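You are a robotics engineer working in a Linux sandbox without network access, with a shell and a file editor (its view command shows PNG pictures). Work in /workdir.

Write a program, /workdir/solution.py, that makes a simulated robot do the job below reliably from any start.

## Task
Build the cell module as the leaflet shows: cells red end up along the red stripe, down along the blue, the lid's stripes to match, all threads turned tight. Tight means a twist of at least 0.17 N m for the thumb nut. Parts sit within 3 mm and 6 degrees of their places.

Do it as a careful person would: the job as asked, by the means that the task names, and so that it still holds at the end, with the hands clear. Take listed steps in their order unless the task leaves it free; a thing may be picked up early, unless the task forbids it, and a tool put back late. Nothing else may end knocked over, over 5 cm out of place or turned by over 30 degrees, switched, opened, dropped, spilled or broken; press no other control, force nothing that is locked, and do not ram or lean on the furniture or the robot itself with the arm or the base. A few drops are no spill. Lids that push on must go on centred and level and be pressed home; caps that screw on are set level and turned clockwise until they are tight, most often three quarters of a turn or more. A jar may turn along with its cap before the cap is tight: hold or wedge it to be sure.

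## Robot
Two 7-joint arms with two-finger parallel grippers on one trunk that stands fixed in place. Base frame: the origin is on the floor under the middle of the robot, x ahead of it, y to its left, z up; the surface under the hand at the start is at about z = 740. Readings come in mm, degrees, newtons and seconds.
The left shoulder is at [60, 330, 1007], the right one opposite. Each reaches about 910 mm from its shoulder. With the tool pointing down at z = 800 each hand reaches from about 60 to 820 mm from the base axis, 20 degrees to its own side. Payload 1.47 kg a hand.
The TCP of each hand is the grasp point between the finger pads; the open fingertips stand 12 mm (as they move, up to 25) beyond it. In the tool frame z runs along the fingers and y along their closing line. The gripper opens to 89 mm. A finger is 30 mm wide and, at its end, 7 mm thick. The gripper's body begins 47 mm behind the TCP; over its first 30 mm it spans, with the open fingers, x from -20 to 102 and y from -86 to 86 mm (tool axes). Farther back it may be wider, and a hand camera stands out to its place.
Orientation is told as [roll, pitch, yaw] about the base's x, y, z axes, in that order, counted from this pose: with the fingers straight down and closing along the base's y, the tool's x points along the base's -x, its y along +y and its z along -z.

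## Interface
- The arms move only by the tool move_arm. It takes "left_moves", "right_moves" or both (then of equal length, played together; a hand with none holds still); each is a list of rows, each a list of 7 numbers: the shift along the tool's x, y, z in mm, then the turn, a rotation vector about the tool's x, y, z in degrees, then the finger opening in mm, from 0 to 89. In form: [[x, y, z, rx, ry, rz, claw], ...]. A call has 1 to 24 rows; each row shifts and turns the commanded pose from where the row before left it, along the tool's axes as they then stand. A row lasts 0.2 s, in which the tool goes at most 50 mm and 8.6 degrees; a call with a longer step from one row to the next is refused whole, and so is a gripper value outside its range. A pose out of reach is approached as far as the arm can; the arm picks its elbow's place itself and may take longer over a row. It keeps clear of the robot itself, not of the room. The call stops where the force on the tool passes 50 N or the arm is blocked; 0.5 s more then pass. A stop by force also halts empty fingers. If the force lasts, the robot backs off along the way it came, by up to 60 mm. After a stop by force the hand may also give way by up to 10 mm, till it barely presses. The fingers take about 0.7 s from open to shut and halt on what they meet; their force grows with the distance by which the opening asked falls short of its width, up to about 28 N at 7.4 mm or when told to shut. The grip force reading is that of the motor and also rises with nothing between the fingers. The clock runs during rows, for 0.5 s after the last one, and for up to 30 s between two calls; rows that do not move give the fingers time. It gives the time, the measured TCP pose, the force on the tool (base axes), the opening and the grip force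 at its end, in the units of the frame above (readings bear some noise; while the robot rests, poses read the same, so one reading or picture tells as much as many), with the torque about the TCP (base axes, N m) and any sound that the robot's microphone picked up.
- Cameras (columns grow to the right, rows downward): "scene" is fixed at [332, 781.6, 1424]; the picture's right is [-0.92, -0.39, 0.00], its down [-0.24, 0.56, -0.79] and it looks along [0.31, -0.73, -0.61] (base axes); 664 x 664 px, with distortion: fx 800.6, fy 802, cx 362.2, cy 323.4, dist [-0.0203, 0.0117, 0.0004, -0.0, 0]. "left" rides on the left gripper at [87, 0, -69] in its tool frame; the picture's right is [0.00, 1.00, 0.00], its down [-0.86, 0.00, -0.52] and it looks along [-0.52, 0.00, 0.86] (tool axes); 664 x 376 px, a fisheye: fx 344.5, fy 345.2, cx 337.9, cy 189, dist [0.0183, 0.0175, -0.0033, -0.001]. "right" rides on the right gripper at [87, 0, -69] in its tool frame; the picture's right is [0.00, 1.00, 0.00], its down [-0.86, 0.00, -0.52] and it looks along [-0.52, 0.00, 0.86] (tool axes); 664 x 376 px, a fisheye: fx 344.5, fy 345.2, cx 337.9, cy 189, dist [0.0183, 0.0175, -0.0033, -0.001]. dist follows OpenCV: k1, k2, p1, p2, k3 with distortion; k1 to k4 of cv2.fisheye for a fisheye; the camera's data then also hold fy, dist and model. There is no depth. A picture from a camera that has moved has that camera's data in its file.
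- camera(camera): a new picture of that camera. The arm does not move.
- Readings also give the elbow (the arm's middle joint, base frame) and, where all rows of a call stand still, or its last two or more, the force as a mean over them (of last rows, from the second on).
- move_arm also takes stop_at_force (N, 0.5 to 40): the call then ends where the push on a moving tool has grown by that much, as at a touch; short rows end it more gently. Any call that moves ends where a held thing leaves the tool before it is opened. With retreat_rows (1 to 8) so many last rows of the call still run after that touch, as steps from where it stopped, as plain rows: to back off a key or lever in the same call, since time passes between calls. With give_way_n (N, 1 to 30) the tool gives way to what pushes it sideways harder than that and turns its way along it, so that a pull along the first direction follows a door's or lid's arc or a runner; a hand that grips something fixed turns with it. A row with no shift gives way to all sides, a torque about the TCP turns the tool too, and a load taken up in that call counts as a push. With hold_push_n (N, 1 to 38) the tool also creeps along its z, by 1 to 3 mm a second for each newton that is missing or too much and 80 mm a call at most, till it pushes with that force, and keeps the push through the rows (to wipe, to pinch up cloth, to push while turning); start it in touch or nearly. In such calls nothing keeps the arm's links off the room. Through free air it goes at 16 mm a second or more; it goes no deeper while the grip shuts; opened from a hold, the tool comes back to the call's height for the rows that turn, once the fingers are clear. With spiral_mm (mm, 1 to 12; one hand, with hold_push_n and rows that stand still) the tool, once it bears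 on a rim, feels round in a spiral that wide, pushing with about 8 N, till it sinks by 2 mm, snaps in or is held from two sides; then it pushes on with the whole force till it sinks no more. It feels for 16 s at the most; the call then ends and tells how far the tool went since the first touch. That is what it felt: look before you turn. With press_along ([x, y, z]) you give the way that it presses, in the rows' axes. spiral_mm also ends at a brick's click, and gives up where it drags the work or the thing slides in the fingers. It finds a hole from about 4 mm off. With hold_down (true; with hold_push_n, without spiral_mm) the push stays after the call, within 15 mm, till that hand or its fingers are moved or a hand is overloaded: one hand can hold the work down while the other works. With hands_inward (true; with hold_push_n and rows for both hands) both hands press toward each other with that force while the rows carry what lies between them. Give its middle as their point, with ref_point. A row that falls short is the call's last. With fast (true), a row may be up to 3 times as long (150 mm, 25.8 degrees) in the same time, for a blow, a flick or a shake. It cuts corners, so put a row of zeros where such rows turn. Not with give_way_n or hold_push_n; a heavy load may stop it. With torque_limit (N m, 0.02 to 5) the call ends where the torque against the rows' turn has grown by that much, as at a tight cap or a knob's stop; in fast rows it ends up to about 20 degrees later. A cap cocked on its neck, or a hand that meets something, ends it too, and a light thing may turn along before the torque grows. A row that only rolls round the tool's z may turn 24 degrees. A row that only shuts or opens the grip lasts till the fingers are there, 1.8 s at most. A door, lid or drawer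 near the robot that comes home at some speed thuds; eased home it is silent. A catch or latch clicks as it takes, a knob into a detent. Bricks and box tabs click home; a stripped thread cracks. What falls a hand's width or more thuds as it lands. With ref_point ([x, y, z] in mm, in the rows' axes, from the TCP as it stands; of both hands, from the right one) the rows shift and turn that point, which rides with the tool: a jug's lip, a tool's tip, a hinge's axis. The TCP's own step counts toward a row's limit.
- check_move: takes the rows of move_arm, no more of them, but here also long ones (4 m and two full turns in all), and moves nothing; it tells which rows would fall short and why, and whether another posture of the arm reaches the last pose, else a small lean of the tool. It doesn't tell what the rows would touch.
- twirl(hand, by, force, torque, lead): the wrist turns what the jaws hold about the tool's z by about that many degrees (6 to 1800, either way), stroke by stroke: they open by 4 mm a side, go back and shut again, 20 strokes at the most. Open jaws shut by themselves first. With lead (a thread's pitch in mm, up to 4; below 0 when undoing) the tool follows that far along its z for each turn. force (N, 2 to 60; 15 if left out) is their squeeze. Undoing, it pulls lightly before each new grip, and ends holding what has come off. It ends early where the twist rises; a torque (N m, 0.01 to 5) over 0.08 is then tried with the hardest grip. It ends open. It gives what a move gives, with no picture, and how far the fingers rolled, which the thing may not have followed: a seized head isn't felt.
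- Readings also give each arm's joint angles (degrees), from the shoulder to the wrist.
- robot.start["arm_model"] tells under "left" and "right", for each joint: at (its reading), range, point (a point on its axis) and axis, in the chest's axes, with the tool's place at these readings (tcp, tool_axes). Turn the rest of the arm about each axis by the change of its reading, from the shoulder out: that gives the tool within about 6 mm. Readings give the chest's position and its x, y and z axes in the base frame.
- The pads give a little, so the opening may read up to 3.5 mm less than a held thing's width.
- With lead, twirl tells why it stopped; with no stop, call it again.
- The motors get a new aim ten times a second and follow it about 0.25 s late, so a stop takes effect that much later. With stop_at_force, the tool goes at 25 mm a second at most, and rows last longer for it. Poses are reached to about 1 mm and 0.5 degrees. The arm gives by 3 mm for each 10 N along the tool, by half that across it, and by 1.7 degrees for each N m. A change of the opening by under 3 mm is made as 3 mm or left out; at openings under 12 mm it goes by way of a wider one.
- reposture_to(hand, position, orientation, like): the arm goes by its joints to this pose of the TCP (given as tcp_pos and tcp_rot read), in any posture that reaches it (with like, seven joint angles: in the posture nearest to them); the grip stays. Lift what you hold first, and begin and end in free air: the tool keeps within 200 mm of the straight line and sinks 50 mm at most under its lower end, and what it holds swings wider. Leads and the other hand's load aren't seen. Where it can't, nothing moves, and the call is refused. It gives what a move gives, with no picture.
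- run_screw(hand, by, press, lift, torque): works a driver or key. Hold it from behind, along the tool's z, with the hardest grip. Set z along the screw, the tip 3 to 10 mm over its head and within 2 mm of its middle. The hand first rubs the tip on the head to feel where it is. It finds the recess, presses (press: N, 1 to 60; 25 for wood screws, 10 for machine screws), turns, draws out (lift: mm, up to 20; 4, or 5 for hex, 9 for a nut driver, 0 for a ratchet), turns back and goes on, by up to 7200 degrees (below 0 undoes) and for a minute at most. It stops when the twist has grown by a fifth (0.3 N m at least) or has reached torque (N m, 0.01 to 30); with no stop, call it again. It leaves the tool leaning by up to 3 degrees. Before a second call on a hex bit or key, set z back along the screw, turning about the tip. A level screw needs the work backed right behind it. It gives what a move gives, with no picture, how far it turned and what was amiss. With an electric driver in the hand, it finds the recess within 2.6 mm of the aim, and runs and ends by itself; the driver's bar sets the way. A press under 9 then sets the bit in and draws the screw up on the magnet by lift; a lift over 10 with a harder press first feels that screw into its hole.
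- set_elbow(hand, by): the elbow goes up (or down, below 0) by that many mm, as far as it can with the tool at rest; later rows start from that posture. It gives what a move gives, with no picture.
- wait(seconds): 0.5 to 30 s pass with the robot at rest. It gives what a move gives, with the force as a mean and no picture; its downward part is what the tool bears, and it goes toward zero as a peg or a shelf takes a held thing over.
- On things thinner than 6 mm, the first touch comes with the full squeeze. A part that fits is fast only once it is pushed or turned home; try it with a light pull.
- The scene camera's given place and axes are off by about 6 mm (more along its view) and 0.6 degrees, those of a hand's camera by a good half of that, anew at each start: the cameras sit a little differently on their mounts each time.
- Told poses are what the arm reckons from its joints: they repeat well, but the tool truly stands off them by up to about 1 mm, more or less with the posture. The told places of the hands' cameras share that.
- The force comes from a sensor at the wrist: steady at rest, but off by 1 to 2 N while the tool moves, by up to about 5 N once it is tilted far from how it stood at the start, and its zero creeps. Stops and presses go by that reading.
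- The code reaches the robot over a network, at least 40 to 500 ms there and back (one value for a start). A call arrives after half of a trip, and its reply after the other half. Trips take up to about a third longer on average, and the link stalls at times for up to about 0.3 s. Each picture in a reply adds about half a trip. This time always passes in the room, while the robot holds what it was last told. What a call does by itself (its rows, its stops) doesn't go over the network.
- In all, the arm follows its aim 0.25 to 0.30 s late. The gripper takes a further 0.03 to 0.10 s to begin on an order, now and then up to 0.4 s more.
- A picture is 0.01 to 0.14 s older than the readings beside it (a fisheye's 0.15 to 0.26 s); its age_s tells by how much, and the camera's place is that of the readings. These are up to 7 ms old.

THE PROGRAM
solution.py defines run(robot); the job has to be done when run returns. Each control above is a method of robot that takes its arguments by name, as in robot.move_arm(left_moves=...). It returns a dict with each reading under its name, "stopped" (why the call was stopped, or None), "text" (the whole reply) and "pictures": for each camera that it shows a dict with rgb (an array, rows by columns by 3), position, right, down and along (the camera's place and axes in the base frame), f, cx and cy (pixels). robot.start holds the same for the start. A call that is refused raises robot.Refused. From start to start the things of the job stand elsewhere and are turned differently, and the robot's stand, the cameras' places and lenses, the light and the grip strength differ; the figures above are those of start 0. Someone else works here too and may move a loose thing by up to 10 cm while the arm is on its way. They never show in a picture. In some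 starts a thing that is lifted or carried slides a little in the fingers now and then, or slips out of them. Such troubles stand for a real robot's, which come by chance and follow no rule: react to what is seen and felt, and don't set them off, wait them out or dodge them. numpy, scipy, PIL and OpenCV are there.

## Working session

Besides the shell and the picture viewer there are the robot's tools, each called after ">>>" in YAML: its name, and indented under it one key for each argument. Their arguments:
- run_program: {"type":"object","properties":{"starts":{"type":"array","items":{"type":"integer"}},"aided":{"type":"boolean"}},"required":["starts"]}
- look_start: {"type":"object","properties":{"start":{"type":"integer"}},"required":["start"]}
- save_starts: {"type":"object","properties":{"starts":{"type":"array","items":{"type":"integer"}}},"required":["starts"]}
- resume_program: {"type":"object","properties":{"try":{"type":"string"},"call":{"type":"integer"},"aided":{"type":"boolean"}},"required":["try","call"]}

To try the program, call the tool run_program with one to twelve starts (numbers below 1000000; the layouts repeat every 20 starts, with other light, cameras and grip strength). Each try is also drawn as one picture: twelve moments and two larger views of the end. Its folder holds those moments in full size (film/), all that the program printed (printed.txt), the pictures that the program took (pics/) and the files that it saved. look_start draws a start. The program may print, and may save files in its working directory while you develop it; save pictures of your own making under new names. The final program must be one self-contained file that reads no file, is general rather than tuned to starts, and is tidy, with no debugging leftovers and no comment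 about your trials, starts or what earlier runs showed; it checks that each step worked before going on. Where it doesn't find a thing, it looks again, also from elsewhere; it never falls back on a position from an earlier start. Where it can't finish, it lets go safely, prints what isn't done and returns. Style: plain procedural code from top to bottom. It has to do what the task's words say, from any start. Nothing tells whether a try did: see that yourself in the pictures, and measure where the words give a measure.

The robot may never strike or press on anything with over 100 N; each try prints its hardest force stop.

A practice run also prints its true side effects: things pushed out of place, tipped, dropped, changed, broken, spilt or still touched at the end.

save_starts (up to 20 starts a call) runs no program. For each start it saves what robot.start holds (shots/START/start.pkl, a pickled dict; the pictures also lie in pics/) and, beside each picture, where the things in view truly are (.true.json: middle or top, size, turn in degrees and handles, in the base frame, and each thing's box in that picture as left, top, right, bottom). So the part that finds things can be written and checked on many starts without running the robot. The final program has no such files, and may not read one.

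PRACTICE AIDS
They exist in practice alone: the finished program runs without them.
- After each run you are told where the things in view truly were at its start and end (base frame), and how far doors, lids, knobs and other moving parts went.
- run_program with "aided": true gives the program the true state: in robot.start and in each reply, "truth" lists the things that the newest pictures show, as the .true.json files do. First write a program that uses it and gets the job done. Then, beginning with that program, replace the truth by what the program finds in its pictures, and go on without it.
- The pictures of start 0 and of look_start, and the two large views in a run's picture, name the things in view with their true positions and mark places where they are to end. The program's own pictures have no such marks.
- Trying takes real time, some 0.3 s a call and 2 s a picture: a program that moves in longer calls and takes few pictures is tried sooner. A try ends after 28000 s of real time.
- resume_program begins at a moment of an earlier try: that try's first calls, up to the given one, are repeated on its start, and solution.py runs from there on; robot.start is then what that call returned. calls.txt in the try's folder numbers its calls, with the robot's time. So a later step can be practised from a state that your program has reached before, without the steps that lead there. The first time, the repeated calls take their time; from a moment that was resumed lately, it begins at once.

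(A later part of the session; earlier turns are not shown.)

>>> run_program:
  starts: [200,201,202,203,204,205,206,207,208,209]

```text
start 200: the program ran to its end; ended at 1133 s after 477 calls; force stops 0; side effects: none; picture: runs/025_start200/film.png
truly, at the start (base frame, mm): battery cell middle [707.0, 429.0, 772.0], turned 73.0 degrees; battery cell middle [498.0, 330.0, 778.0], turned -72.0 degrees; battery cell middle [510.0, 292.0, 778.0], turned -72.0 degrees; battery cell middle [504.0, 16.0, 772.0], turned 2.0 degrees; battery cell middle [535.0, 384.0, 778.0], turned -72.0 degrees; battery cell middle [838.0, 261.0, 772.0], turned 108.0 degrees; battery cell middle [559.0, 308.0, 778.0], turned -72.0 degrees; battery cell middle [706.0, -40.0, 772.0], turned -164.0 degrees; protection board middle [551.0, -124.0, 766.0], turned -64.0 degrees; contact lid middle [704.0, -182.0, 752.0], turned 83.0 degrees; thumb nut middle [404.0, -164.0, 746.0], turned -31.0 degrees; thumb nut middle [553.0, 112.0, 746.0], turned -117.0 degrees; cell block middle [529.0, 319.0, 751.0], turned -72.0 degrees; board rest middle [551.0, -124.0, 748.0], turned -64.0 degrees; cell frame middle [650.0, 80.0, 788.0], turned -90.0 degrees
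truly, at the end (base frame, mm): battery cell middle [622.0, 68.0, 779.0], turned 73.0 degrees; battery cell middle [622.0, 46.0, 779.0], turned 131.0 degrees; battery cell middle [676.0, 46.0, 779.0], turned -72.0 degrees; battery cell middle [622.0, 115.0, 779.0], turned -163.0 degrees; battery cell middle [622.0, 92.0, 779.0], turned -134.0 degrees; protection board middle [649.0, 80.0, 768.0], turned -90.0 degrees; contact lid middle [650.0, 80.0, 824.0], turned -90.0 degrees; thumb nut middle [649.0, 19.0, 824.0], turned -59.0 degrees; thumb nut middle [649.0, 141.0, 824.0], turned -144.0 degrees; cell block middle [527.0, 319.0, 751.0], turned -72.0 degrees; scrap tray middle [590.0, -650.0, 754.0], turned -90.0 degrees
setback: stopped in row 4 (left hand): the held thing left the tool; the commanded pose is
setback: the lid does not stand between the fingers as it should
setback: stopped in row 3 (right hand): the held thing left the tool; the commanded pose i
setback: the lid did not go into its place
setback: the lid has slid in the fingers
the cell module is built
built 12 cpu 23

start 201: the program ran to its end; ended at 876 s after 315 calls; force stops 0; side effects: none; picture: runs/025_start201/film.png
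truly, at the start (base frame, mm): battery cell middle [576.0, 260.0, 772.0], turned 61.0 degrees; battery cell middle [679.0, 283.0, 778.0], turned -97.0 degrees; battery cell middle [674.0, 244.0, 778.0], turned -97.0 degrees; battery cell middle [669.0, 204.0, 778.0], turned -97.0 degrees; battery cell middle [735.0, 317.0, 778.0], turned -97.0 degrees; battery cell middle [793.0, 201.0, 772.0], turned 23.0 degrees; battery cell middle [725.0, 238.0, 778.0], turned -97.0 degrees; battery cell middle [672.0, 129.0, 772.0], turned 77.0 degrees; protection board middle [552.0, -181.0, 766.0], turned -94.0 degrees; contact lid middle [735.0, -337.0, 752.0], turned 24.0 degrees; thumb nut middle [665.0, -200.0, 746.0], turned 81.0 degrees; thumb nut middle [760.0, -212.0, 746.0], turned -143.0 degrees; board rest middle [552.0, -181.0, 748.0], turned -94.0 degrees
truly, at the end (base frame, mm): battery cell middle [727.0, -55.0, 779.0], turned 113.0 degrees; battery cell middle [673.0, -55.0, 779.0], turned -53.0 degrees; contact lid middle [700.0, -20.0, 824.0], turned -90.0 degrees; thumb nut middle [700.0, 41.0, 824.0], turned 54.0 degrees; thumb nut middle [700.0, -81.0, 824.0], turned -136.0 degrees; board rest middle [552.0, -181.0, 748.0], turned -94.0 degrees
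the cell module is built
built 12 cpu 16

start 202: the program ran to its end; ended at 926 s after 352 calls; force stops 0; side effects: none; picture: runs/025_start202/film.png
truly, at the start (base frame, mm): battery cell middle [710.0, 287.0, 772.0], turned 33.0 degrees; battery cell middle [594.0, 224.0, 778.0], turned -83.0 degrees; battery cell middle [599.0, 185.0, 778.0], turned -83.0 degrees; battery cell middle [539.0, 169.0, 772.0], turned 120.0 degrees; battery cell middle [641.0, 270.0, 778.0], turned -83.0 degrees; battery cell middle [646.0, 230.0, 778.0], turned -83.0 degrees; battery cell middle [651.0, 191.0, 778.0], turned -83.0 degrees; battery cell middle [731.0, 164.0, 772.0], turned -114.0 degrees; protection board middle [518.0, -211.0, 766.0], turned -68.0 degrees; contact lid middle [715.0, -238.0, 752.0], turned -85.0 degrees; thumb nut middle [781.0, -78.0, 746.0], turned 25.0 degrees; thumb nut middle [786.0, -399.0, 746.0], turned 29.0 degrees; board rest middle [518.0, -211.0, 748.0], turned -68.0 degrees; cell block middle [622.0, 208.0, 751.0], turned -83.0 degrees; cell frame middle [650.0, -20.0, 788.0], turned -90.0 degrees
truly, at the end (base frame, mm): battery cell middle [622.0, -32.0, 779.0], turned 33.0 degrees; battery cell middle [676.0, -55.0, 779.0], turned -81.0 degrees; battery cell middle [622.0, 14.0, 779.0], turned 120.0 degrees; battery cell middle [622.0, -9.0, 779.0], turned -84.0 degrees; battery cell middle [622.0, -55.0, 779.0], turned -114.0 degrees; contact lid middle [650.0, -21.0, 824.0], turned -90.0 degrees; thumb nut middle [649.0, -81.0, 824.0], turned 34.0 degrees; thumb nut middle [649.0, 41.0, 824.0], turned 4.0 degrees; board rest middle [519.0, -207.0, 748.0], turned -64.0 degrees
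setback: stopped in row 5 (right hand): the held thing left the tool; the commanded pose i
the cell module is built
built 12 cpu 21

start 203: the program ran to its end; ended at 764 s after 285 calls; force stops 0; side effects: none; picture: runs/025_start203/film.png
truly, at the start (base frame, mm): battery cell middle [413.0, 281.0, 772.0], turned -168.0 degrees; battery cell middle [630.0, 251.0, 778.0], turned -105.0 degrees; battery cell middle [619.0, 212.0, 778.0], turned -105.0 degrees; battery cell middle [449.0, 123.0, 772.0], turned -151.0 degrees; battery cell middle [691.0, 276.0, 778.0], turned -105.0 degrees; battery cell middle [680.0, 237.0, 778.0], turned -105.0 degrees; battery cell middle [670.0, 199.0, 778.0], turned -105.0 degrees; battery cell middle [646.0, -14.0, 772.0], turned 24.0 degrees; protection board middle [383.0, -29.0, 766.0], turned -94.0 degrees; contact lid middle [608.0, -153.0, 752.0], turned -92.0 degrees; thumb nut middle [611.0, -313.0, 746.0], turned -119.0 degrees; thumb nut middle [686.0, -258.0, 746.0], turned 179.0 degrees; board rest middle [383.0, -29.0, 748.0], turned -94.0 degrees; cell frame middle [550.0, 30.0, 788.0], turned -90.0 degrees; cell block middle [650.0, 225.0, 751.0], turned -105.0 degrees; module leaflet middle [862.0, -47.0, 873.0], turned -89.0 degrees
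truly, at the end (base frame, mm): battery cell middle [522.0, 65.0, 779.0], turned -168.0 degrees; battery cell middle [577.0, 65.0, 779.0], turned -104.0 degrees; battery cell middle [577.0, 41.0, 779.0], turned -89.0 degrees; battery cell middle [522.0, 19.0, 779.0], turned -150.0 degrees; battery cell middle [577.0, -5.0, 779.0], turned -150.0 degrees; battery cell middle [522.0, 42.0, 779.0], turned -104.0 degrees; battery cell middle [577.0, 19.0, 779.0], turned -89.0 degrees; battery cell middle [522.0, -4.0, 779.0], turned 24.0 degrees; protection board middle [550.0, 30.0, 768.0], turned -90.0 degrees; contact lid middle [549.0, 31.0, 824.0], turned -90.0 degrees; thumb nut middle [550.0, 91.0, 824.0], turned -144.0 degrees; thumb nut middle [549.0, -31.0, 824.0], turned 157.0 degrees; scrap tray middle [490.0, -700.0, 754.0], turned -90.0 degrees
the cell module is built
built 12 cpu 14

start 204: the program ran to its end; ended at 1074 s after 419 calls; force stops 0; side effects: none; picture: runs/025_start204/film.png
truly, at the start (base frame, mm): battery cell middle [635.0, 381.0, 772.0], turned 59.0 degrees; battery cell middle [543.0, 271.0, 778.0], turned -91.0 degrees; battery cell middle [542.0, 231.0, 778.0], turned -91.0 degrees; battery cell middle [452.0, 183.0, 772.0], turned -149.0 degrees; battery cell middle [596.0, 310.0, 778.0], turned -91.0 degrees; battery cell middle [595.0, 270.0, 778.0], turned -91.0 degrees; battery cell middle [594.0, 230.0, 778.0], turned -91.0 degrees; battery cell middle [678.0, 190.0, 772.0], turned 121.0 degrees; protection board middle [557.0, -134.0, 766.0], turned -98.0 degrees; contact lid middle [708.0, -278.0, 752.0], turned 148.0 degrees; thumb nut middle [464.0, 0.0, 746.0], turned 61.0 degrees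; thumb nut middle [382.0, -335.0, 746.0], turned 66.0 degrees; board rest middle [557.0, -134.0, 748.0], turned -98.0 degrees; cell frame middle [600.0, 30.0, 788.0], turned -90.0 degrees; cell block middle [569.0, 250.0, 751.0], turned -91.0 degrees; module leaflet middle [815.0, 117.0, 873.0], turned -92.0 degrees
truly, at the end (base frame, mm): battery cell middle [572.0, 19.0, 779.0], turned 59.0 degrees; battery cell middle [572.0, -4.0, 779.0], turned -149.0 degrees; battery cell middle [572.0, 42.0, 779.0], turned -92.0 degrees; battery cell middle [627.0, 64.0, 779.0], turned -92.0 degrees; battery cell middle [572.0, 65.0, 779.0], turned 121.0 degrees; contact lid middle [600.0, 29.0, 824.0], turned -90.0 degrees; thumb nut middle [600.0, 91.0, 824.0], turned 34.0 degrees; thumb nut middle [599.0, -31.0, 824.0], turned 0.0 degrees; cell block middle [567.0, 251.0, 751.0], turned -91.0 degrees; scrap tray middle [540.0, -700.0, 754.0], turned -90.0 degrees
setback: the lid has slid in the fingers
setback: stopped in row 11 (right hand): the held thing left the tool; the commanded pose 
the cell module is built
built 12 cpu 22

start 205: the program ran to its end; ended at 859 s after 339 calls; force stops 0; side effects: none; picture: runs/025_start205/film.png
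truly, at the start (base frame, mm): battery cell middle [621.0, 208.0, 772.0], turned 72.0 degrees; battery cell middle [439.0, 119.0, 778.0], turned -107.0 degrees; battery cell middle [428.0, 81.0, 778.0], turned -107.0 degrees; battery cell middle [416.0, 43.0, 778.0], turned -107.0 degrees; battery cell middle [501.0, 142.0, 778.0], turned -107.0 degrees; battery cell middle [651.0, 131.0, 772.0], turned -41.0 degrees; battery cell middle [477.0, 66.0, 778.0], turned -107.0 degrees; battery cell middle [646.0, -121.0, 772.0], turned -104.0 degrees; protection board middle [526.0, -323.0, 766.0], turned -65.0 degrees; contact lid middle [665.0, -330.0, 752.0], turned 168.0 degrees; thumb nut middle [351.0, -200.0, 746.0], turned 42.0 degrees; thumb nut middle [502.0, -434.0, 746.0], turned 149.0 degrees; cell block middle [458.0, 93.0, 751.0], turned -107.0 degrees; board rest middle [526.0, -323.0, 748.0], turned -65.0 degrees; cell frame middle [550.0, -120.0, 788.0], turned -90.0 degrees; module leaflet middle [816.0, -38.0, 873.0], turned -91.0 degrees
truly, at the end (base frame, mm): battery cell middle [523.0, -131.0, 779.0], turned 71.0 degrees; battery cell middle [577.0, -131.0, 779.0], turned -107.0 degrees; battery cell middle [577.0, -85.0, 779.0], turned -93.0 degrees; battery cell middle [523.0, -85.0, 779.0], turned -107.0 degrees; battery cell middle [577.0, -154.0, 779.0], turned -107.0 degrees; battery cell middle [523.0, -154.0, 779.0], turned -39.0 degrees; battery cell middle [577.0, -108.0, 779.0], turned -107.0 degrees; battery cell middle [523.0, -108.0, 779.0], turned -103.0 degrees; protection board middle [550.0, -119.0, 768.0], turned 90.0 degrees; contact lid middle [550.0, -120.0, 824.0], turned -90.0 degrees; thumb nut middle [550.0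, -58.0, 824.0], turned 18.0 degrees; thumb nut middle [550.0, -180.0, 824.0], turned 127.0 degrees; board rest middle [526.0, -323.0, 748.0], turned -65.0 degrees
setback: the board did not go into its place
the cell module is built
built 12 cpu 18

start 206: the program ran to its end; ended at 770 s after 283 calls; force stops 0; side effects: none; picture: runs/025_start206/film.png
truly, at the start (base frame, mm): battery cell middle [673.0, 386.0, 772.0], turned 43.0 degrees; battery cell middle [539.0, 275.0, 778.0], turned -85.0 degrees; battery cell middle [542.0, 235.0, 778.0], turned -85.0 degrees; battery cell middle [378.0, 139.0, 772.0], turned 15.0 degrees; battery cell middle [587.0, 319.0, 778.0], turned -85.0 degrees; battery cell middle [652.0, 268.0, 772.0], turned 170.0 degrees; battery cell middle [594.0, 240.0, 778.0], turned -85.0 degrees; battery cell middle [644.0, 87.0, 772.0], turned 71.0 degrees; protection board middle [530.0, -167.0, 766.0], turned -104.0 degrees; contact lid middle [624.0, -196.0, 752.0], turned 88.0 degrees; thumb nut middle [400.0, -107.0, 746.0], turned 46.0 degrees; thumb nut middle [511.0, -294.0, 746.0], turned 20.0 degrees; board rest middle [530.0, -167.0, 748.0], turned -104.0 degrees; cell frame middle [550.0, 30.0, 788.0], turned -90.0 degrees; cell block middle [566.0, 257.0, 751.0], turned -85.0 degrees
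truly, at the end (base frame, mm): battery cell middle [523.0, 19.0, 779.0], turned 43.0 degrees; battery cell middle [577.0, -5.0, 779.0], turned -86.0 degrees; battery cell middle [577.0, 18.0, 779.0], turned -86.0 degrees; battery cell middle [523.0, 65.0, 779.0], turned 13.0 degrees; battery cell middle [577.0, 64.0, 779.0], turned -86.0 degrees; battery cell middle [522.0, -4.0, 779.0], turned 170.0 degrees; battery cell middle [577.0, 41.0, 779.0], turned -86.0 degrees; battery cell middle [523.0, 42.0, 779.0], turned 71.0 degrees; protection board middle [550.0, 30.0, 768.0], turned -90.0 degrees; contact lid middle [551.0, 30.0, 824.0], turned -91.0 degrees; thumb nut middle [551.0, 91.0, 824.0], turned 21.0 degrees; thumb nut middle [549.0, -31.0, 824.0], turned -7.0 degrees; cell block middle [565.0, 257.0, 751.0], turned -86.0 degrees; scrap tray middle [490.0, -700.0, 754.0], turned -90.0 degrees; board rest middle [529.0, -167.0, 748.0], turned -104.0 degrees
the cell module is built
built 12 cpu 16

start 207: the program ran to its end; ended at 1140 s after 512 calls; force stops 1, the hardest at 66 N; side effects: bm base tipped; picture: runs/025_start207/film.png
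truly, at the start (base frame, mm): battery cell middle [356.0, 312.0, 772.0], turned 100.0 degrees; battery cell middle [584.0, 362.0, 778.0], turned -82.0 degrees; battery cell middle [589.0, 322.0, 778.0], turned -82.0 degrees; battery cell middle [410.0, 65.0, 772.0], turned 26.0 degrees; battery cell middle [630.0, 408.0, 778.0], turned -82.0 degrees; battery cell middle [635.0, 369.0, 778.0], turned -82.0 degrees; battery cell middle [641.0, 329.0, 778.0], turned -82.0 degrees; battery cell middle [666.0, 69.0, 772.0], turned -71.0 degrees; protection board middle [535.0, -110.0, 766.0], turned -77.0 degrees; contact lid middle [614.0, -245.0, 752.0], turned -82.0 degrees; thumb nut middle [703.0, -5.0, 746.0], turned -67.0 degrees; thumb nut middle [391.0, -68.0, 746.0], turned -157.0 degrees; board rest middle [535.0, -110.0, 748.0], turned -77.0 degrees; cell frame middle [550.0, 80.0, 788.0], turned -90.0 degrees; cell block middle [612.0, 345.0, 751.0], turned -82.0 degrees; module leaflet middle [845.0, 9.0, 873.0], turned -91.0 degrees
truly, at the end (base frame, mm): battery cell middle [266.0, 156.0, 774.0], turned 30.0 degrees; battery cell middle [213.0, 157.0, 820.0], turned -152.0 degrees; battery cell middle [212.0, 157.0, 797.0], turned -151.0 degrees; battery cell middle [266.0, 156.0, 821.0], turned 174.0 degrees; battery cell middle [213.0, 158.0, 844.0], turned -4.0 degrees; battery cell middle [266.0, 156.0, 797.0], turned -152.0 degrees; battery cell middle [266.0, 157.0, 844.0], turned -155.0 degrees; protection board middle [240.0, 170.0, 811.0], turned -91.0 degrees; contact lid middle [239.0, 110.0, 812.0], turned 89.0 degrees; thumb nut middle [380.0, -80.0, 746.0], turned -80.0 degrees; thumb nut middle [239.0, 113.0, 872.0], turned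 -1.0 degrees; cell frame middle [240.0, 150.0, 812.0], turned -91.0 degrees; scrap tray middle [490.0, -650.0, 754.0], turned -90.0 degrees; cell block middle [611.0, 345.0, 751.0], turned -82.0 degrees
setback: stopped in row 5 (left hand): the held thing left the tool; the commanded pose is
setback: the nut has left its stud
setback: the nut has left its stud
setback: the nut has left its stud
setback: stopped in row 10 (right hand): the held thing left the tool; the commanded pose 
setback: stopped in row 1 (right hand): the force on the tool changed by as much as was as
setback: the right hand fell short
setback: stopped in row 1 (right hand): the force on the tool changed by as much as was as
setback: the right hand fell short
setback: stopped in row 22 (right hand): the held thing left the tool; the commanded pose 
setback: the nut did not go into its place
setback: stopped in row 1 (left hand): the force on the tool changed by as much as was ask
setback: stopped in row 3 (left hand): the force on the tool passed its limit at 66 N (the
setback: the left hand fell short
setback: the left hand fell short
not done: nut, nut, tightening, tightening
built 10 cpu 24

start 208: the program ran to its end; ended at 972 s after 294 calls; force stops 0; side effects: none; picture: runs/025_start208/film.png
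truly, at the start (base frame, mm): battery cell middle [647.0, 359.0, 772.0], turned -82.0 degrees; battery cell middle [488.0, 282.0, 778.0], turned -111.0 degrees; battery cell middle [473.0, 245.0, 778.0], turned -111.0 degrees; battery cell middle [459.0, 208.0, 778.0], turned -111.0 degrees; battery cell middle [551.0, 300.0, 778.0], turned -111.0 degrees; battery cell middle [536.0, 263.0, 778.0], turned -111.0 degrees; battery cell middle [522.0, 226.0, 778.0], turned -111.0 degrees; battery cell middle [715.0, -8.0, 772.0], turned 0.0 degrees; protection board middle [512.0, -119.0, 766.0], turned -93.0 degrees; contact lid middle [686.0, -247.0, 752.0], turned 177.0 degrees; thumb nut middle [481.0, 41.0, 746.0], turned 17.0 degrees; thumb nut middle [577.0, -314.0, 746.0], turned -127.0 degrees; board rest middle [512.0, -119.0, 748.0], turned -93.0 degrees; cell frame middle [600.0, 30.0, 788.0], turned -90.0 degrees; cell block middle [505.0, 254.0, 751.0], turned -111.0 degrees
truly, at the end (base frame, mm): battery cell middle [573.0, -4.0, 779.0], turned -82.0 degrees; battery cell middle [627.0, 64.0, 779.0], turned -97.0 degrees; battery cell middle [573.0, 42.0, 779.0], turned -111.0 degrees; battery cell middle [573.0, 19.0, 779.0], turned -112.0 degrees; battery cell middle [573.0, 65.0, 779.0], turned 60.0 degrees; protection board middle [600.0, 30.0, 768.0], turned -90.0 degrees; contact lid middle [600.0, 31.0, 824.0], turned -90.0 degrees; thumb nut middle [600.0, 91.0, 824.0], turned -10.0 degrees; thumb nut middle [600.0, -31.0, 824.0], turned -148.0 degrees; cell block middle [504.0, 254.0, 751.0], turned -112.0 degrees; scrap tray middle [540.0, -700.0, 754.0], turned -90.0 degrees
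the cell module is built
built 12 cpu 16

start 209: the program ran to its end; ended at 1089 s after 415 calls; force stops 0; side effects: none; picture: runs/025_start209/film.png
truly, at the start (base frame, mm): battery cell middle [466.0, 220.0, 772.0], turned -71.0 degrees; battery cell middle [533.0, 115.0, 778.0], turned -94.0 degrees; battery cell middle [531.0, 75.0, 778.0], turned -94.0 degrees; battery cell middle [528.0, 35.0, 778.0], turned -94.0 degrees; battery cell middle [588.0, 152.0, 778.0], turned -94.0 degrees; battery cell middle [594.0, 217.0, 772.0], turned 81.0 degrees; battery cell middle [583.0, 72.0, 778.0], turned -94.0 degrees; battery cell middle [673.0, -165.0, 772.0], turned -75.0 degrees; protection board middle [414.0, -229.0, 766.0], turned -106.0 degrees; contact lid middle [655.0, -331.0, 752.0], turned 70.0 degrees; thumb nut middle [657.0, -205.0, 746.0], turned -3.0 degrees; thumb nut middle [455.0, -378.0, 746.0], turned -162.0 degrees; board rest middle [414.0, -229.0, 748.0], turned -106.0 degrees; cell frame middle [550.0, -120.0, 788.0], turned -90.0 degrees; cell block middle [558.0, 94.0, 751.0], turned -94.0 degrees
truly, at the end (base frame, mm): battery cell middle [524.0, -86.0, 779.0], turned -69.0 degrees; battery cell middle [577.0, -132.0, 779.0], turned -95.0 degrees; battery cell middle [577.0, -109.0, 779.0], turned -170.0 degrees; battery cell middle [523.0, -132.0, 779.0], turned -94.0 degrees; battery cell middle [578.0, -86.0, 779.0], turned -94.0 degrees; battery cell middle [524.0, -109.0, 779.0], turned 79.0 degrees; battery cell middle [577.0, -155.0, 779.0], turned -93.0 degrees; battery cell middle [523.0, -155.0, 779.0], turned -75.0 degrees; protection board middle [551.0, -121.0, 768.0],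 turned -90.0 degrees; contact lid middle [551.0, -121.0, 824.0], turned -90.0 degrees; thumb nut middle [550.0, -181.0, 824.0], turned -36.0 degrees; thumb nut middle [550.0, -59.0, 824.0], turned 169.0 degrees; board rest middle [414.0, -229.0, 748.0], turned -107.0 degrees
setback: the grey cell has slid in the fingers
setback: stopped in row 5 (right hand): the held thing left the tool; the commanded pose i
setback: stopped in row 5 (right hand): the held thing left the tool; the commanded pose i
the cell module is built
built 12 cpu 20
```

```bash
cd /workdir; grep -n "" runs/025_start207/log.txt | sed -n '/TAKE nut/,$p' | grep -v "shows\|look p" | head -110 | cut -c1-175
```

```text
329:  492 #261 TAKE nut  right [392.2 -68.5 740. ] tilt 0 cost 11 (24, 40, 32)
330:  499 #262     move r 24  [398.9 -62.4 877. ] yaw 83 tilt 0.3 w 70.5 F [0.2 0.1 0.2] j3 -6  
331:  500 #263     move r 3  [392.7 -68.2 876.1] yaw 75 tilt 0.2 w 70.5 F [-0.1  0.2  0. ] j3 -6  
334:  500 #264   measure p62 nut [390.8 -66.1 740.    0.   -0.    0. ] [42] 
335:  502 #265     move r 4  [390.9 -66.8 812.6] yaw 75 tilt 0.1 w 40.5 F [-0.1  0.3  0. ] j3 -5  
336:  505 #266     move r 4 {'stop_a': 4} [390.7 -66.2 767.6] yaw 75 tilt 0.1 w 40.5 F [-0.2  0.   0.2] j3 -4  
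337:  505 #267   measure p63 nut [390.4 -67.3 742.8   0.   -0.    0. ] [42, 35] 
338:  506 #268     move r 3  [390.4 -66.4 770.3] yaw 75 tilt 0.1 w 40.5 F [0.1 0.2 0.2] j3 -4  
339:  508 #269     move r 3  [390.8 -67.3 770.3] yaw 75 tilt 0.1 w 40.5 F [ 0.  -0.1 -0.1] j3 -4  
340:  509 #270     move r 3  [390.  -67.5 770.3] yaw 75 tilt 0.2 w 24.0 F [0.1 0.  0.1] j3 -4  
341:  511 #271     move r 5  [390.5 -67.6 876.2] yaw 75 tilt 0.2 w 24.0 F [ 0.   0.  -0.1] j3 -4  
342:  513 #272     move r 7  [548.7  19.5 899.1] yaw 75 tilt 0.5 w 24.0 F [-0.1  0.3 -0.1] j3 -9  
343:  513 #273   measure p64 nut [548.4  20.1 872.3   0.4  -0.2  -0.1] [26] 
344:  514 #274     move r 3  [549.2  19.9 899.2] yaw 75 tilt 0.4 w 24.0 F [-0.2 -0.1  0.1] j3 -9  
345:  516 #275     move r 3 {'stop_a': 5} [548.2  20.1 874.4] yaw 75 tilt 0.3 w 24.0 F [-0.3 -0.1 -0.1] j3 -8  
346:  518 #276     move r 3  [549.1  20.5 874.7] yaw 75 tilt 0.2 w 24.0 F [ 0.   0.2 -0.2] j3 -9  
347:  519 #277     move r 3  [548.4  19.6 874.5] yaw 75 tilt 0.3 w 24.0 F [ 0.1 -0.2 -0.2] j3 -8  
348:  521 #278     move r 1 {'stop_a': 8} [549.5  20.1 853.4] yaw 75 tilt 0.3 w 23.7 F [0.3 0.4 0.5] j3 -8 the force on the tool changed by a 
349:  521 #278   LETGO short 1.1
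350:  523 #279     move r 3  [549.6  20.2 853.4] yaw 75 tilt 0.3 w 31.5 F [-0.1  0.3  0.2] j3 -8  
351:  524 #280     move r 1 {'stop_a': 6} [549.2  20.  883.5] yaw 75 tilt 0.4 w 31.5 F [-0.3  0.1  0.2] j3 -9  
352:  526 #281     move r 3  [549.2  20.3 900.4] yaw 75 tilt 0.1 w 59.7 F [-0.2  0.5 -0.1] j3 -9  
355:  528 #283     move r 4  [549.   20.5 878.1] yaw 60 tilt 0.2 w 39.6 F [-0.4  0.2 -0.1] j3 -11  
356:  528 #284   measure p66 nut [549.   20.7 826.4  -0.    0.    0.1] [28] 
358:  530 #285     move r 3 {'stop_a': 4} [548.8  20.7 854.2] yaw 60 tilt 0.1 w 39.6 F [0.1 0.3 0.1] j3 -11  
359:  589 #286     twir r 0 {'by': 1800} [549.   19.6 855. ] yaw 29 tilt 0.8 w 36.9 F [-0.1  0.6  0.3] j3 -26  930.0
360:  590 #287     move r 3  [548.8  20.8 855. ] yaw 29 tilt 0.4 w 36.9 F [-0.1  0.3  0.5] j3 -26  
361:  641 #288     twir r 0 {'by': 1800} [548.6  21.4 857.2] yaw -163 tilt 0.9 w 0.0 F [ 0.2 -0.2  0.5] j3 6 the grip shut on nothing 412.0
362:  641 #288 PRINT setback: the nut has left its stud
363:  641 #288 RECOVER
364:  642 #289     move r 3  [548.6  21.3 857.3] yaw -163 tilt 0.9 w 8.1 F [-0.5  0.   0.6] j3 6  
365:  644 #290     move r 1 {'stop_a': 15} [548.5  20.7 887.4] yaw -163 tilt 0.9 w 8.1 F [-0.4  0.6  0.2] j3 6  
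366:  646 #291     move r 3  [549.3  22.2 887.9] yaw -163 tilt 0.9 w 8.1 F [-0.3  0.4  0.2] j3 6  
367:  646 #291 SEARCH nut 1 [549.   20.7 826.4]
368:  648 #292     move r 9  [573.5   3.5 969.6] yaw 146 tilt 0.1 w 88.8 F [-0.2  0.2 -0.1] j3 -3  
369:  648 #293   strays p67 [[515.0, 44.0]] {'nut': '1'}
370:  648 #293 INSPECT nut [515.3  44.2 755. ]
371:  651 #294     move r 11  [509.6 -11.2 882.5] yaw 84 tilt 10.0 w 88.8 F [-0.5  0.1  0.1] j3 -8  
372:  655 #296     move r 12  [500.8  61.7 891.5] yaw 129 tilt 20.0 w 88.8 F [-0.2 -0.2  0.6] j3 -7  
373:  658 #298     move r 12  [571.1  38.8 882.1] yaw 174 tilt 10.0 w 88.8 F [0.1 0.1 0.3] j3 8  
374:  662 #300     move r 16  [520.2  99.5 882.2] yaw -95 tilt 10.2 w 88.8 F [0.1 0.3 0.4] j3 20  
375:  666 #302     move r 12  [529.2  26.1 891.3] yaw -51 tilt 19.9 w 88.8 F [ 0.   0.2 -0.3] j3 40  
376:  669 #304     move r 12  [460.4  49.8 882.8] yaw -5 tilt 9.9 w 88.8 F [0.2 0.3 0.4] j3 41  
377:  669 #305   LOCATE p73 6 nut [550.1  20.6 829.2] tilt 175 yaw -29 score 0.90  0.4s
378:  669 #305   inspected {'nut': '1'} built 11
379:  671 #306     move r 5  [548.8  19.8 878.1] yaw -0 tilt 0.3 w 40.5 F [-0.3  0.3  0.1] j3 40  
380:  671 #307   measure p74 nut [548.4  20.1 823.    0.   -0.    0.1] [28] 
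382:  674 #308     move r 3 {'stop_a': 4} [548.   20.5 854.2] yaw -0 tilt 0.2 w 40.5 F [ 0.2 -0.1  0.1] j3 39  
383:  675 #309     move r 3  [548.9  19.9 854.1] yaw -0 tilt 0.3 w 40.5 F [0.3 0.2 0.4] j3 38  
384:  676 #310     move r 3  [548.4  20.3 854.3] yaw -0 tilt 0.5 w 40.5 F [-0.1 -0.1  0. ] j3 39  
385:  678 #311     twir r 0 {'by': 1800} [549.   22.1 857.4] yaw -0 tilt 0.5 w 0.0 F [-0.3  0.4  0.1] j3 39 the grip shut on nothing 0.0
386:  678 #311 PRINT setback: the nut has left its stud
387:  678 #311 RECOVER
388:  679 #312     move r 3  [549.   22.4 857.7] yaw -0 tilt 0.5 w 8.1 F [-0.2  0.3  0.2] j3 39  
389:  681 #313     move r 1 {'stop_a': 15} [548.1  21.6 887.4] yaw 0 tilt 0.5 w 8.1 F [-0.3  0.2  0.3] j3 40  
390:  682 #314     move r 3  [549.5  22.6 888.1] yaw 0 tilt 0.5 w 8.1 F [-0.4  0.3  0.1] j3 40  
391:  682 #314 SEARCH nut 1 [548.4  20.1 823. ]
392:  688 #315     move r 24  [570.    5.9 960.5] yaw 170 tilt 0.3 w 88.8 F [-0.2  0.7  0.6] j3 8  
393:  690 #316     move r 5  [572.6   3.4 969.9] yaw 146 tilt 0.2 w 88.8 F [0.  0.3 0.1] j3 4  
394:  690 #317   strays p75 [[515.0, 45.0]] {'nut': '1'}
395:  690 #317 INSPECT nut [515.4  44.7 755. ]
396:  693 #318     move r 11  [510.3 -11.1 881.8] yaw 84 tilt 9.8 w 88.8 F [0.2 0.4 0. ] j3 -2  
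397:  696 #320     move r 12  [500.3  62.4 891.6] yaw 130 tilt 20.0 w 88.8 F [0.  0.  0.8] j3 -1  
398:  700 #322     move r 12  [570.8  39.3 882.7] yaw 174 tilt 10.1 w 88.8 F [0.  0.3 0.2] j3 13  
399:  704 #324     move r 16  [520.3 100.7 882.4] yaw -96 tilt 10.3 w 88.8 F [-0.1  0.3  0.6] j3 24  
400:  707 #326     move r 12  [531.   26.5 890.7] yaw -50 tilt 20.2 w 88.8 F [0.2 0.5 0. ] j3 47  
401:  710 #328     move r 12  [459.7  49.9 883. ] yaw -5 tilt 10.0 w 88.8 F [-0.1  0.4  0.8] j3 49  
402:  710 #329   LOCATE p81 6 nut [550.1  20.8 829.2] tilt 1 yaw 178 score 0.90  0.4s
403:  710 #329   inspected {'nut': '1'} built 11
404:  713 #330     move r 5  [549.1  20.3 878.3] yaw 0 tilt 0.4 w 40.5 F [-0.2  0.4  0.2] j3 47  
405:  713 #331   measure p82 nut [548.4  20.7 822.6   0.    0.    0.1] [25] 
407:  715 #332     move r 3 {'stop_a': 4} [548.5  21.  854.2] yaw 0 tilt 0.3 w 40.5 F [0.1 0.1 0.1] j3 45  
408:  762 #333     twir r 0 {'by': 1800} [549.7  20.1 857. ] yaw -130 tilt 0.4 w 0.0 F [-0.7 -0.3  1.1] j3 17 the grip shut on nothing 670.0
409:  762 #333 PRINT setback: the nut has left its stud
410:  762 #333 RECOVER
411:  763 #334     move r 3  [549.7  20.1 857. ] yaw -130 tilt 0.4 w 8.1 F [-0.2  0.4  0. ] j3 17  
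412:  765 #335     move r 1 {'stop_a': 15} [549.5  20.2 886.9] yaw -130 tilt 0.4 w 8.1 F [-0.4  0.5  0.2] j3 18  
413:  766 #336     move r 3  [549.7  20.2 887.7] yaw -130 tilt 0.4 w 8.1 F [-0.1  0.4  0.3] j3 18  
414:  766 #336 SEARCH nut 1 [548.4  20.7 822.6]
415:  770 #337     move r 13  [573.1   3.8 970.5] yaw 146 tilt 0.2 w 88.8 F [0.2 0.4 0.5] j3 4  
416:  770 #338   strays p83 [[516.0, 43.0]] {'nut': '1'}
417:  770 #338 INSPECT nut [516.3  42.9 755. ]
418:  773 #339     move r 11  [512.2 -12.7 882.9] yaw 84 tilt 10.2 w 88.8 F [-0.1  0.7  0.3] j3 -2  
419:  776 #341     move r 12  [500.4  61.4 890.7] yaw 129 tilt 20.0 w 88.8 F [-0.2  0.5  0.7] j3 -1  
420:  780 #343     move r 12  [571.5  37.5 882.7] yaw 174 tilt 9.9 w 88.8 F [-0.3  0.9  0.6] j3 13  
421:  784 #345     move r 15  [522.6  98.3 882.6] yaw -96 tilt 9.9 w 88.8 F [-0.1  0.4  0.6] j3 24  
422:  787 #347     move r 12  [530.6  24.6 891.2] yaw -51 tilt 19.6 w 88.8 F [-0.1  0.2 -0.2] j3 46  
423:  790 #349     move r 12  [460.8  48.4 882.5] yaw -6 tilt 9.6 w 88.8 F [0.1 0.4 0.7] j3 48  
424:  790 #350   LOCATE p89 6 nut [549.6  20.4 827. ] tilt 174 yaw -39 score 0.90  0.4s
425:  790 #350   inspected {'nut': '2*'} built 10
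426:  790 #350   plan aside nut [550.1  20.  820.6] cost 18 1.0s
427:  790 #350 TAKE nut ASKEW right [550.1  20.  820.6] tilt 20 cost 18 (24, 36, 36)
428:  798 #351     move r 24  [527.1  24.9 878.8] yaw -175 tilt 13.1 w 35.7 F [0.2 0.2 0.2] j3 23  
429:  800 #352     move r 11  [551.8  15.5 878.2] yaw 122 tilt 19.7 w 35.7 F [ 0.2  0.7 -0.2] j3 13  
430:  802 #353     move r 3  [552.3  15.9 919.5] yaw 121 tilt 19.8 w 35.7 F [ 0.2  0.4 -0.2] j3 13  
431:  803 #354     move r 3  [551.8  15.4 919.8] yaw 122 tilt 19.7 w 35.7 F [0.1 0.5 0.1] j3 13  
432:  805 #355     move r 3 {'stop_a': 4} [551.5  15.2 884.8] yaw 121 tilt 19.8 w 35.7 F [0.3 0.4 0.3] j3 13  
433:  808 #356     move r 1 {'stop_a': 3} [551.7  15.3 846.7] yaw 122 tilt 19.8 w 35.7 F [0.6 0.5 0.5] j3 13  
434:  809 #357     move r 3  [551.7  15.4 849. ] yaw 122 tilt 19.8 w 35.7 F [ 0.1  0.6 -0.2] j3 13  
435:  811 #358     move r 3  [551.6  15.4 848.8] yaw 122 tilt 19.8 w 24.0 F [0.  0.1 0. ] j3 13  
436:  812 #359     move r 3  [551.3  15.1 875.5] yaw 122 tilt 19.8 w 24.0 F [ 0.1  1.9 -4.8] j3 13  
437:  812 #359 PUT [360.    0.  741.8] part tilt 0
438:  815 #360     move r 24  [497.6  12.5 876.1] yaw -174 tilt 13.1 w 0.0 F [-0.1  0.2  0.5] j3 24 the held thing left the tool; the  
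439:  815 #360 PRINT setback: stopped in row 10 (right hand): the held thing left the tool; the commanded pose is now the measured one
440:  815 #360 RECOVER
441:  816 #361     move r 3  [497.6  12.5 876.1] yaw -174 tilt 13.1 w 8.1 F [0.  0.1 0.1] j3 24  
442:  817 #362     move r 1 {'stop_a': 15} [497.8  12.6 888.3] yaw -174 tilt 13.1 w 8.1 F [ 0.2  0.4 -0.1] j3 24  
443:  819 #363     move r 3  [497.7  12.5 888. ] yaw -174 tilt 13.1 w 8.1 F [0.  0.3 0.2] j3 24  
444:  819 #363 SEARCH nut 1 [497.6  12.5 876.1]
445:  821 #364     move r 9  [522.9  -3.3 969.8] yaw 148 tilt 0.1 w 88.5 F [0.  0.6 0.3] j3 16  
```

```bash
cd /workdir; for r in runs/025_start20[0-9]; do echo $r $(grep MOUNT $r/log.txt | sed 's/.*\] \[//' | awk '{print $3}') ; grep -B1 "  twir" $r/log.txt | grep -v "^--" | awk '{printf "%s ", $0; if (NR%2==0) print ""}' | sed -E 's/.*move [lr] [0-9]+ (\{[^}]*\})? *\[ *([-0-9.]+) +([-0-9.]+) +([-0-9.]+) *\].*twir ([lr]).*\} \[ *([-0-9.]+) +([-0-9.]+) +([-0-9.]+) *\] yaw ([-0-9]+).* w ([0-9.]+) F.*j3 [-0-9]+ (.*)/  \5 z \4 -> \8 w \10 \11/' | cut -c1-100; done 2>&1 | head -80; grep -n "twirl" -A3 runs/025_start207/calls.txt | head -20
```

```text
runs/025_start200 738.7 739.8
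  l z 851.9 -> 850.2 w 0 1
  l z 850.1 -> 848.2 w 0 1
  l z 848.2 -> 847. w 0 1
  l z 852.1 -> 849.7 w {'stop_a': 4}0 {'stop_a': 4}1
  l z 849.7 -> 847.5 w 0 1
  l z 847.4 -> 846. w 0 1
runs/025_start201 739.4 739.3
  l z 851.2 -> 847.3 w 0 1
  l z 847.5 -> 846.1 w 0 1
  r z 851.7 -> 849.5 w 0 1
  r z 849.1 -> 847.3 w 0 1
  r z 848.2 -> 848.1 w 0 1
runs/025_start202 740.3 738.8
  l z 850.9 -> 847.7 w 0 1
  l z 848.1 -> 845. w 0 1
  l z 845.2 -> 845.1 w 0 1
  r z 852.7 -> 848.4 w {'stop_a': 4}0 {'stop_a': 4}1
  r z 848.6 -> 846.6 w 0 1
runs/025_start203 741.4 740.3
  r z 853.4 -> 851.4 w {'stop_a': 4}0 {'stop_a': 4}1
  r z 851.4 -> 850. w 0 1
  566 #253     twir r 0 {'by': 1800} [550.2  91.  848.7] yaw 109 tilt 0.3 w 36.7 F [-0.4 -0.7 -0.4] 
  658 #278     twir r 0 {'by': 1800} [549.5 -31.9 851.2] yaw 19 tilt 0.9 w 36.0 F [ 0.1 -0.7 -0.3] j
  721 #281     twir r 0 {'by': 1800} [549.1 -30.6 849.8] yaw 19 tilt 0.3 w 36.0 F [-0.1 -0.6 -0.4] j
runs/025_start204 739.9 739.6
  l z 851.6 -> 850.1 w 0 1
  l z 849.9 -> 848.8 w 0 1
  l z 849. -> 848.6 w 0 1
  l z 852.2 -> 849.9 w {'stop_a': 4}0 {'stop_a': 4}1
  l z 850. -> 849.3 w 0 1
  l z 849.2 -> 849.6 w 0 1
runs/025_start205 740.7 741.8
  r z 852.4 -> 850.8 w {'stop_a': 4}0 {'stop_a': 4}1
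  r z 850.7 -> 849.4 w 0 1
  r z 852.5 -> 850.4 w {'stop_a': 4}0 {'stop_a': 4}1
  r z 850.4 -> 849.5 w 0 1
  r z 849.4 -> 849.3 w 0 1
runs/025_start206 741.9 739.2
  r z 854.3 -> 851.1 w 0 1
  r z 850.8 -> 847.6 w 0 1
  r z 847.9 -> 847.9 w 0 1
  r z 853.5 -> 851.7 w {'stop_a': 4}0 {'stop_a': 4}1
  r z 851.9 -> 847.9 w 0 1
runs/025_start207 741.8 739.8
  r z 854.2 -> 855. w {'stop_a': 4}0 {'stop_a': 4}1
  r z 855. -> 857.2 w 0 1
  r z 854.3 -> 857.4 w 0 1
  r z 854.2 -> 857. w {'stop_a': 4}0 {'stop_a': 4}1
runs/025_start208 740. 738.6
  r z 852. -> 847.7 w {'stop_a': 4}0 {'stop_a': 4}1
  r z 847.6 -> 844.8 w 0 1
  r z 846. -> 845.9 w 0 1
  l z 850.5 -> 849.1 w {'stop_a': 4}0 {'stop_a': 4}1
  l z 849. -> 848.2 w 0 1
  l z 848.1 -> 848.2 w 0 1
  l z 848.1 -> 848.3 w 0 1
runs/025_start209 740.7 739.3
  r z 852.4 -> 848.7 w 0 1
  r z 849.1 -> 845.1 w 0 1
  r z 853.1 -> 849.6 w {'stop_a': 4}0 {'stop_a': 4}1
  r z 849.6 -> 847. w 0 1
  r z 846.9 -> 847. w 0 1
286:286 588.9 s twirl
287-287 590.2 s move_arm
288:288 641.0 s twirl
289-289 642.5 s move_arm
290-290 644.4 s move_arm
291-291 645.7 s move_arm
--
311:311 677.8 s twirl
312-312 679.2 s move_arm
313-313 681.1 s move_arm
314-314 682.4 s move_arm
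--
333:333 761.9 s twirl
334-334 763.3 s move_arm
335-335 765.2 s move_arm
336-336 766.5 s move_arm
```

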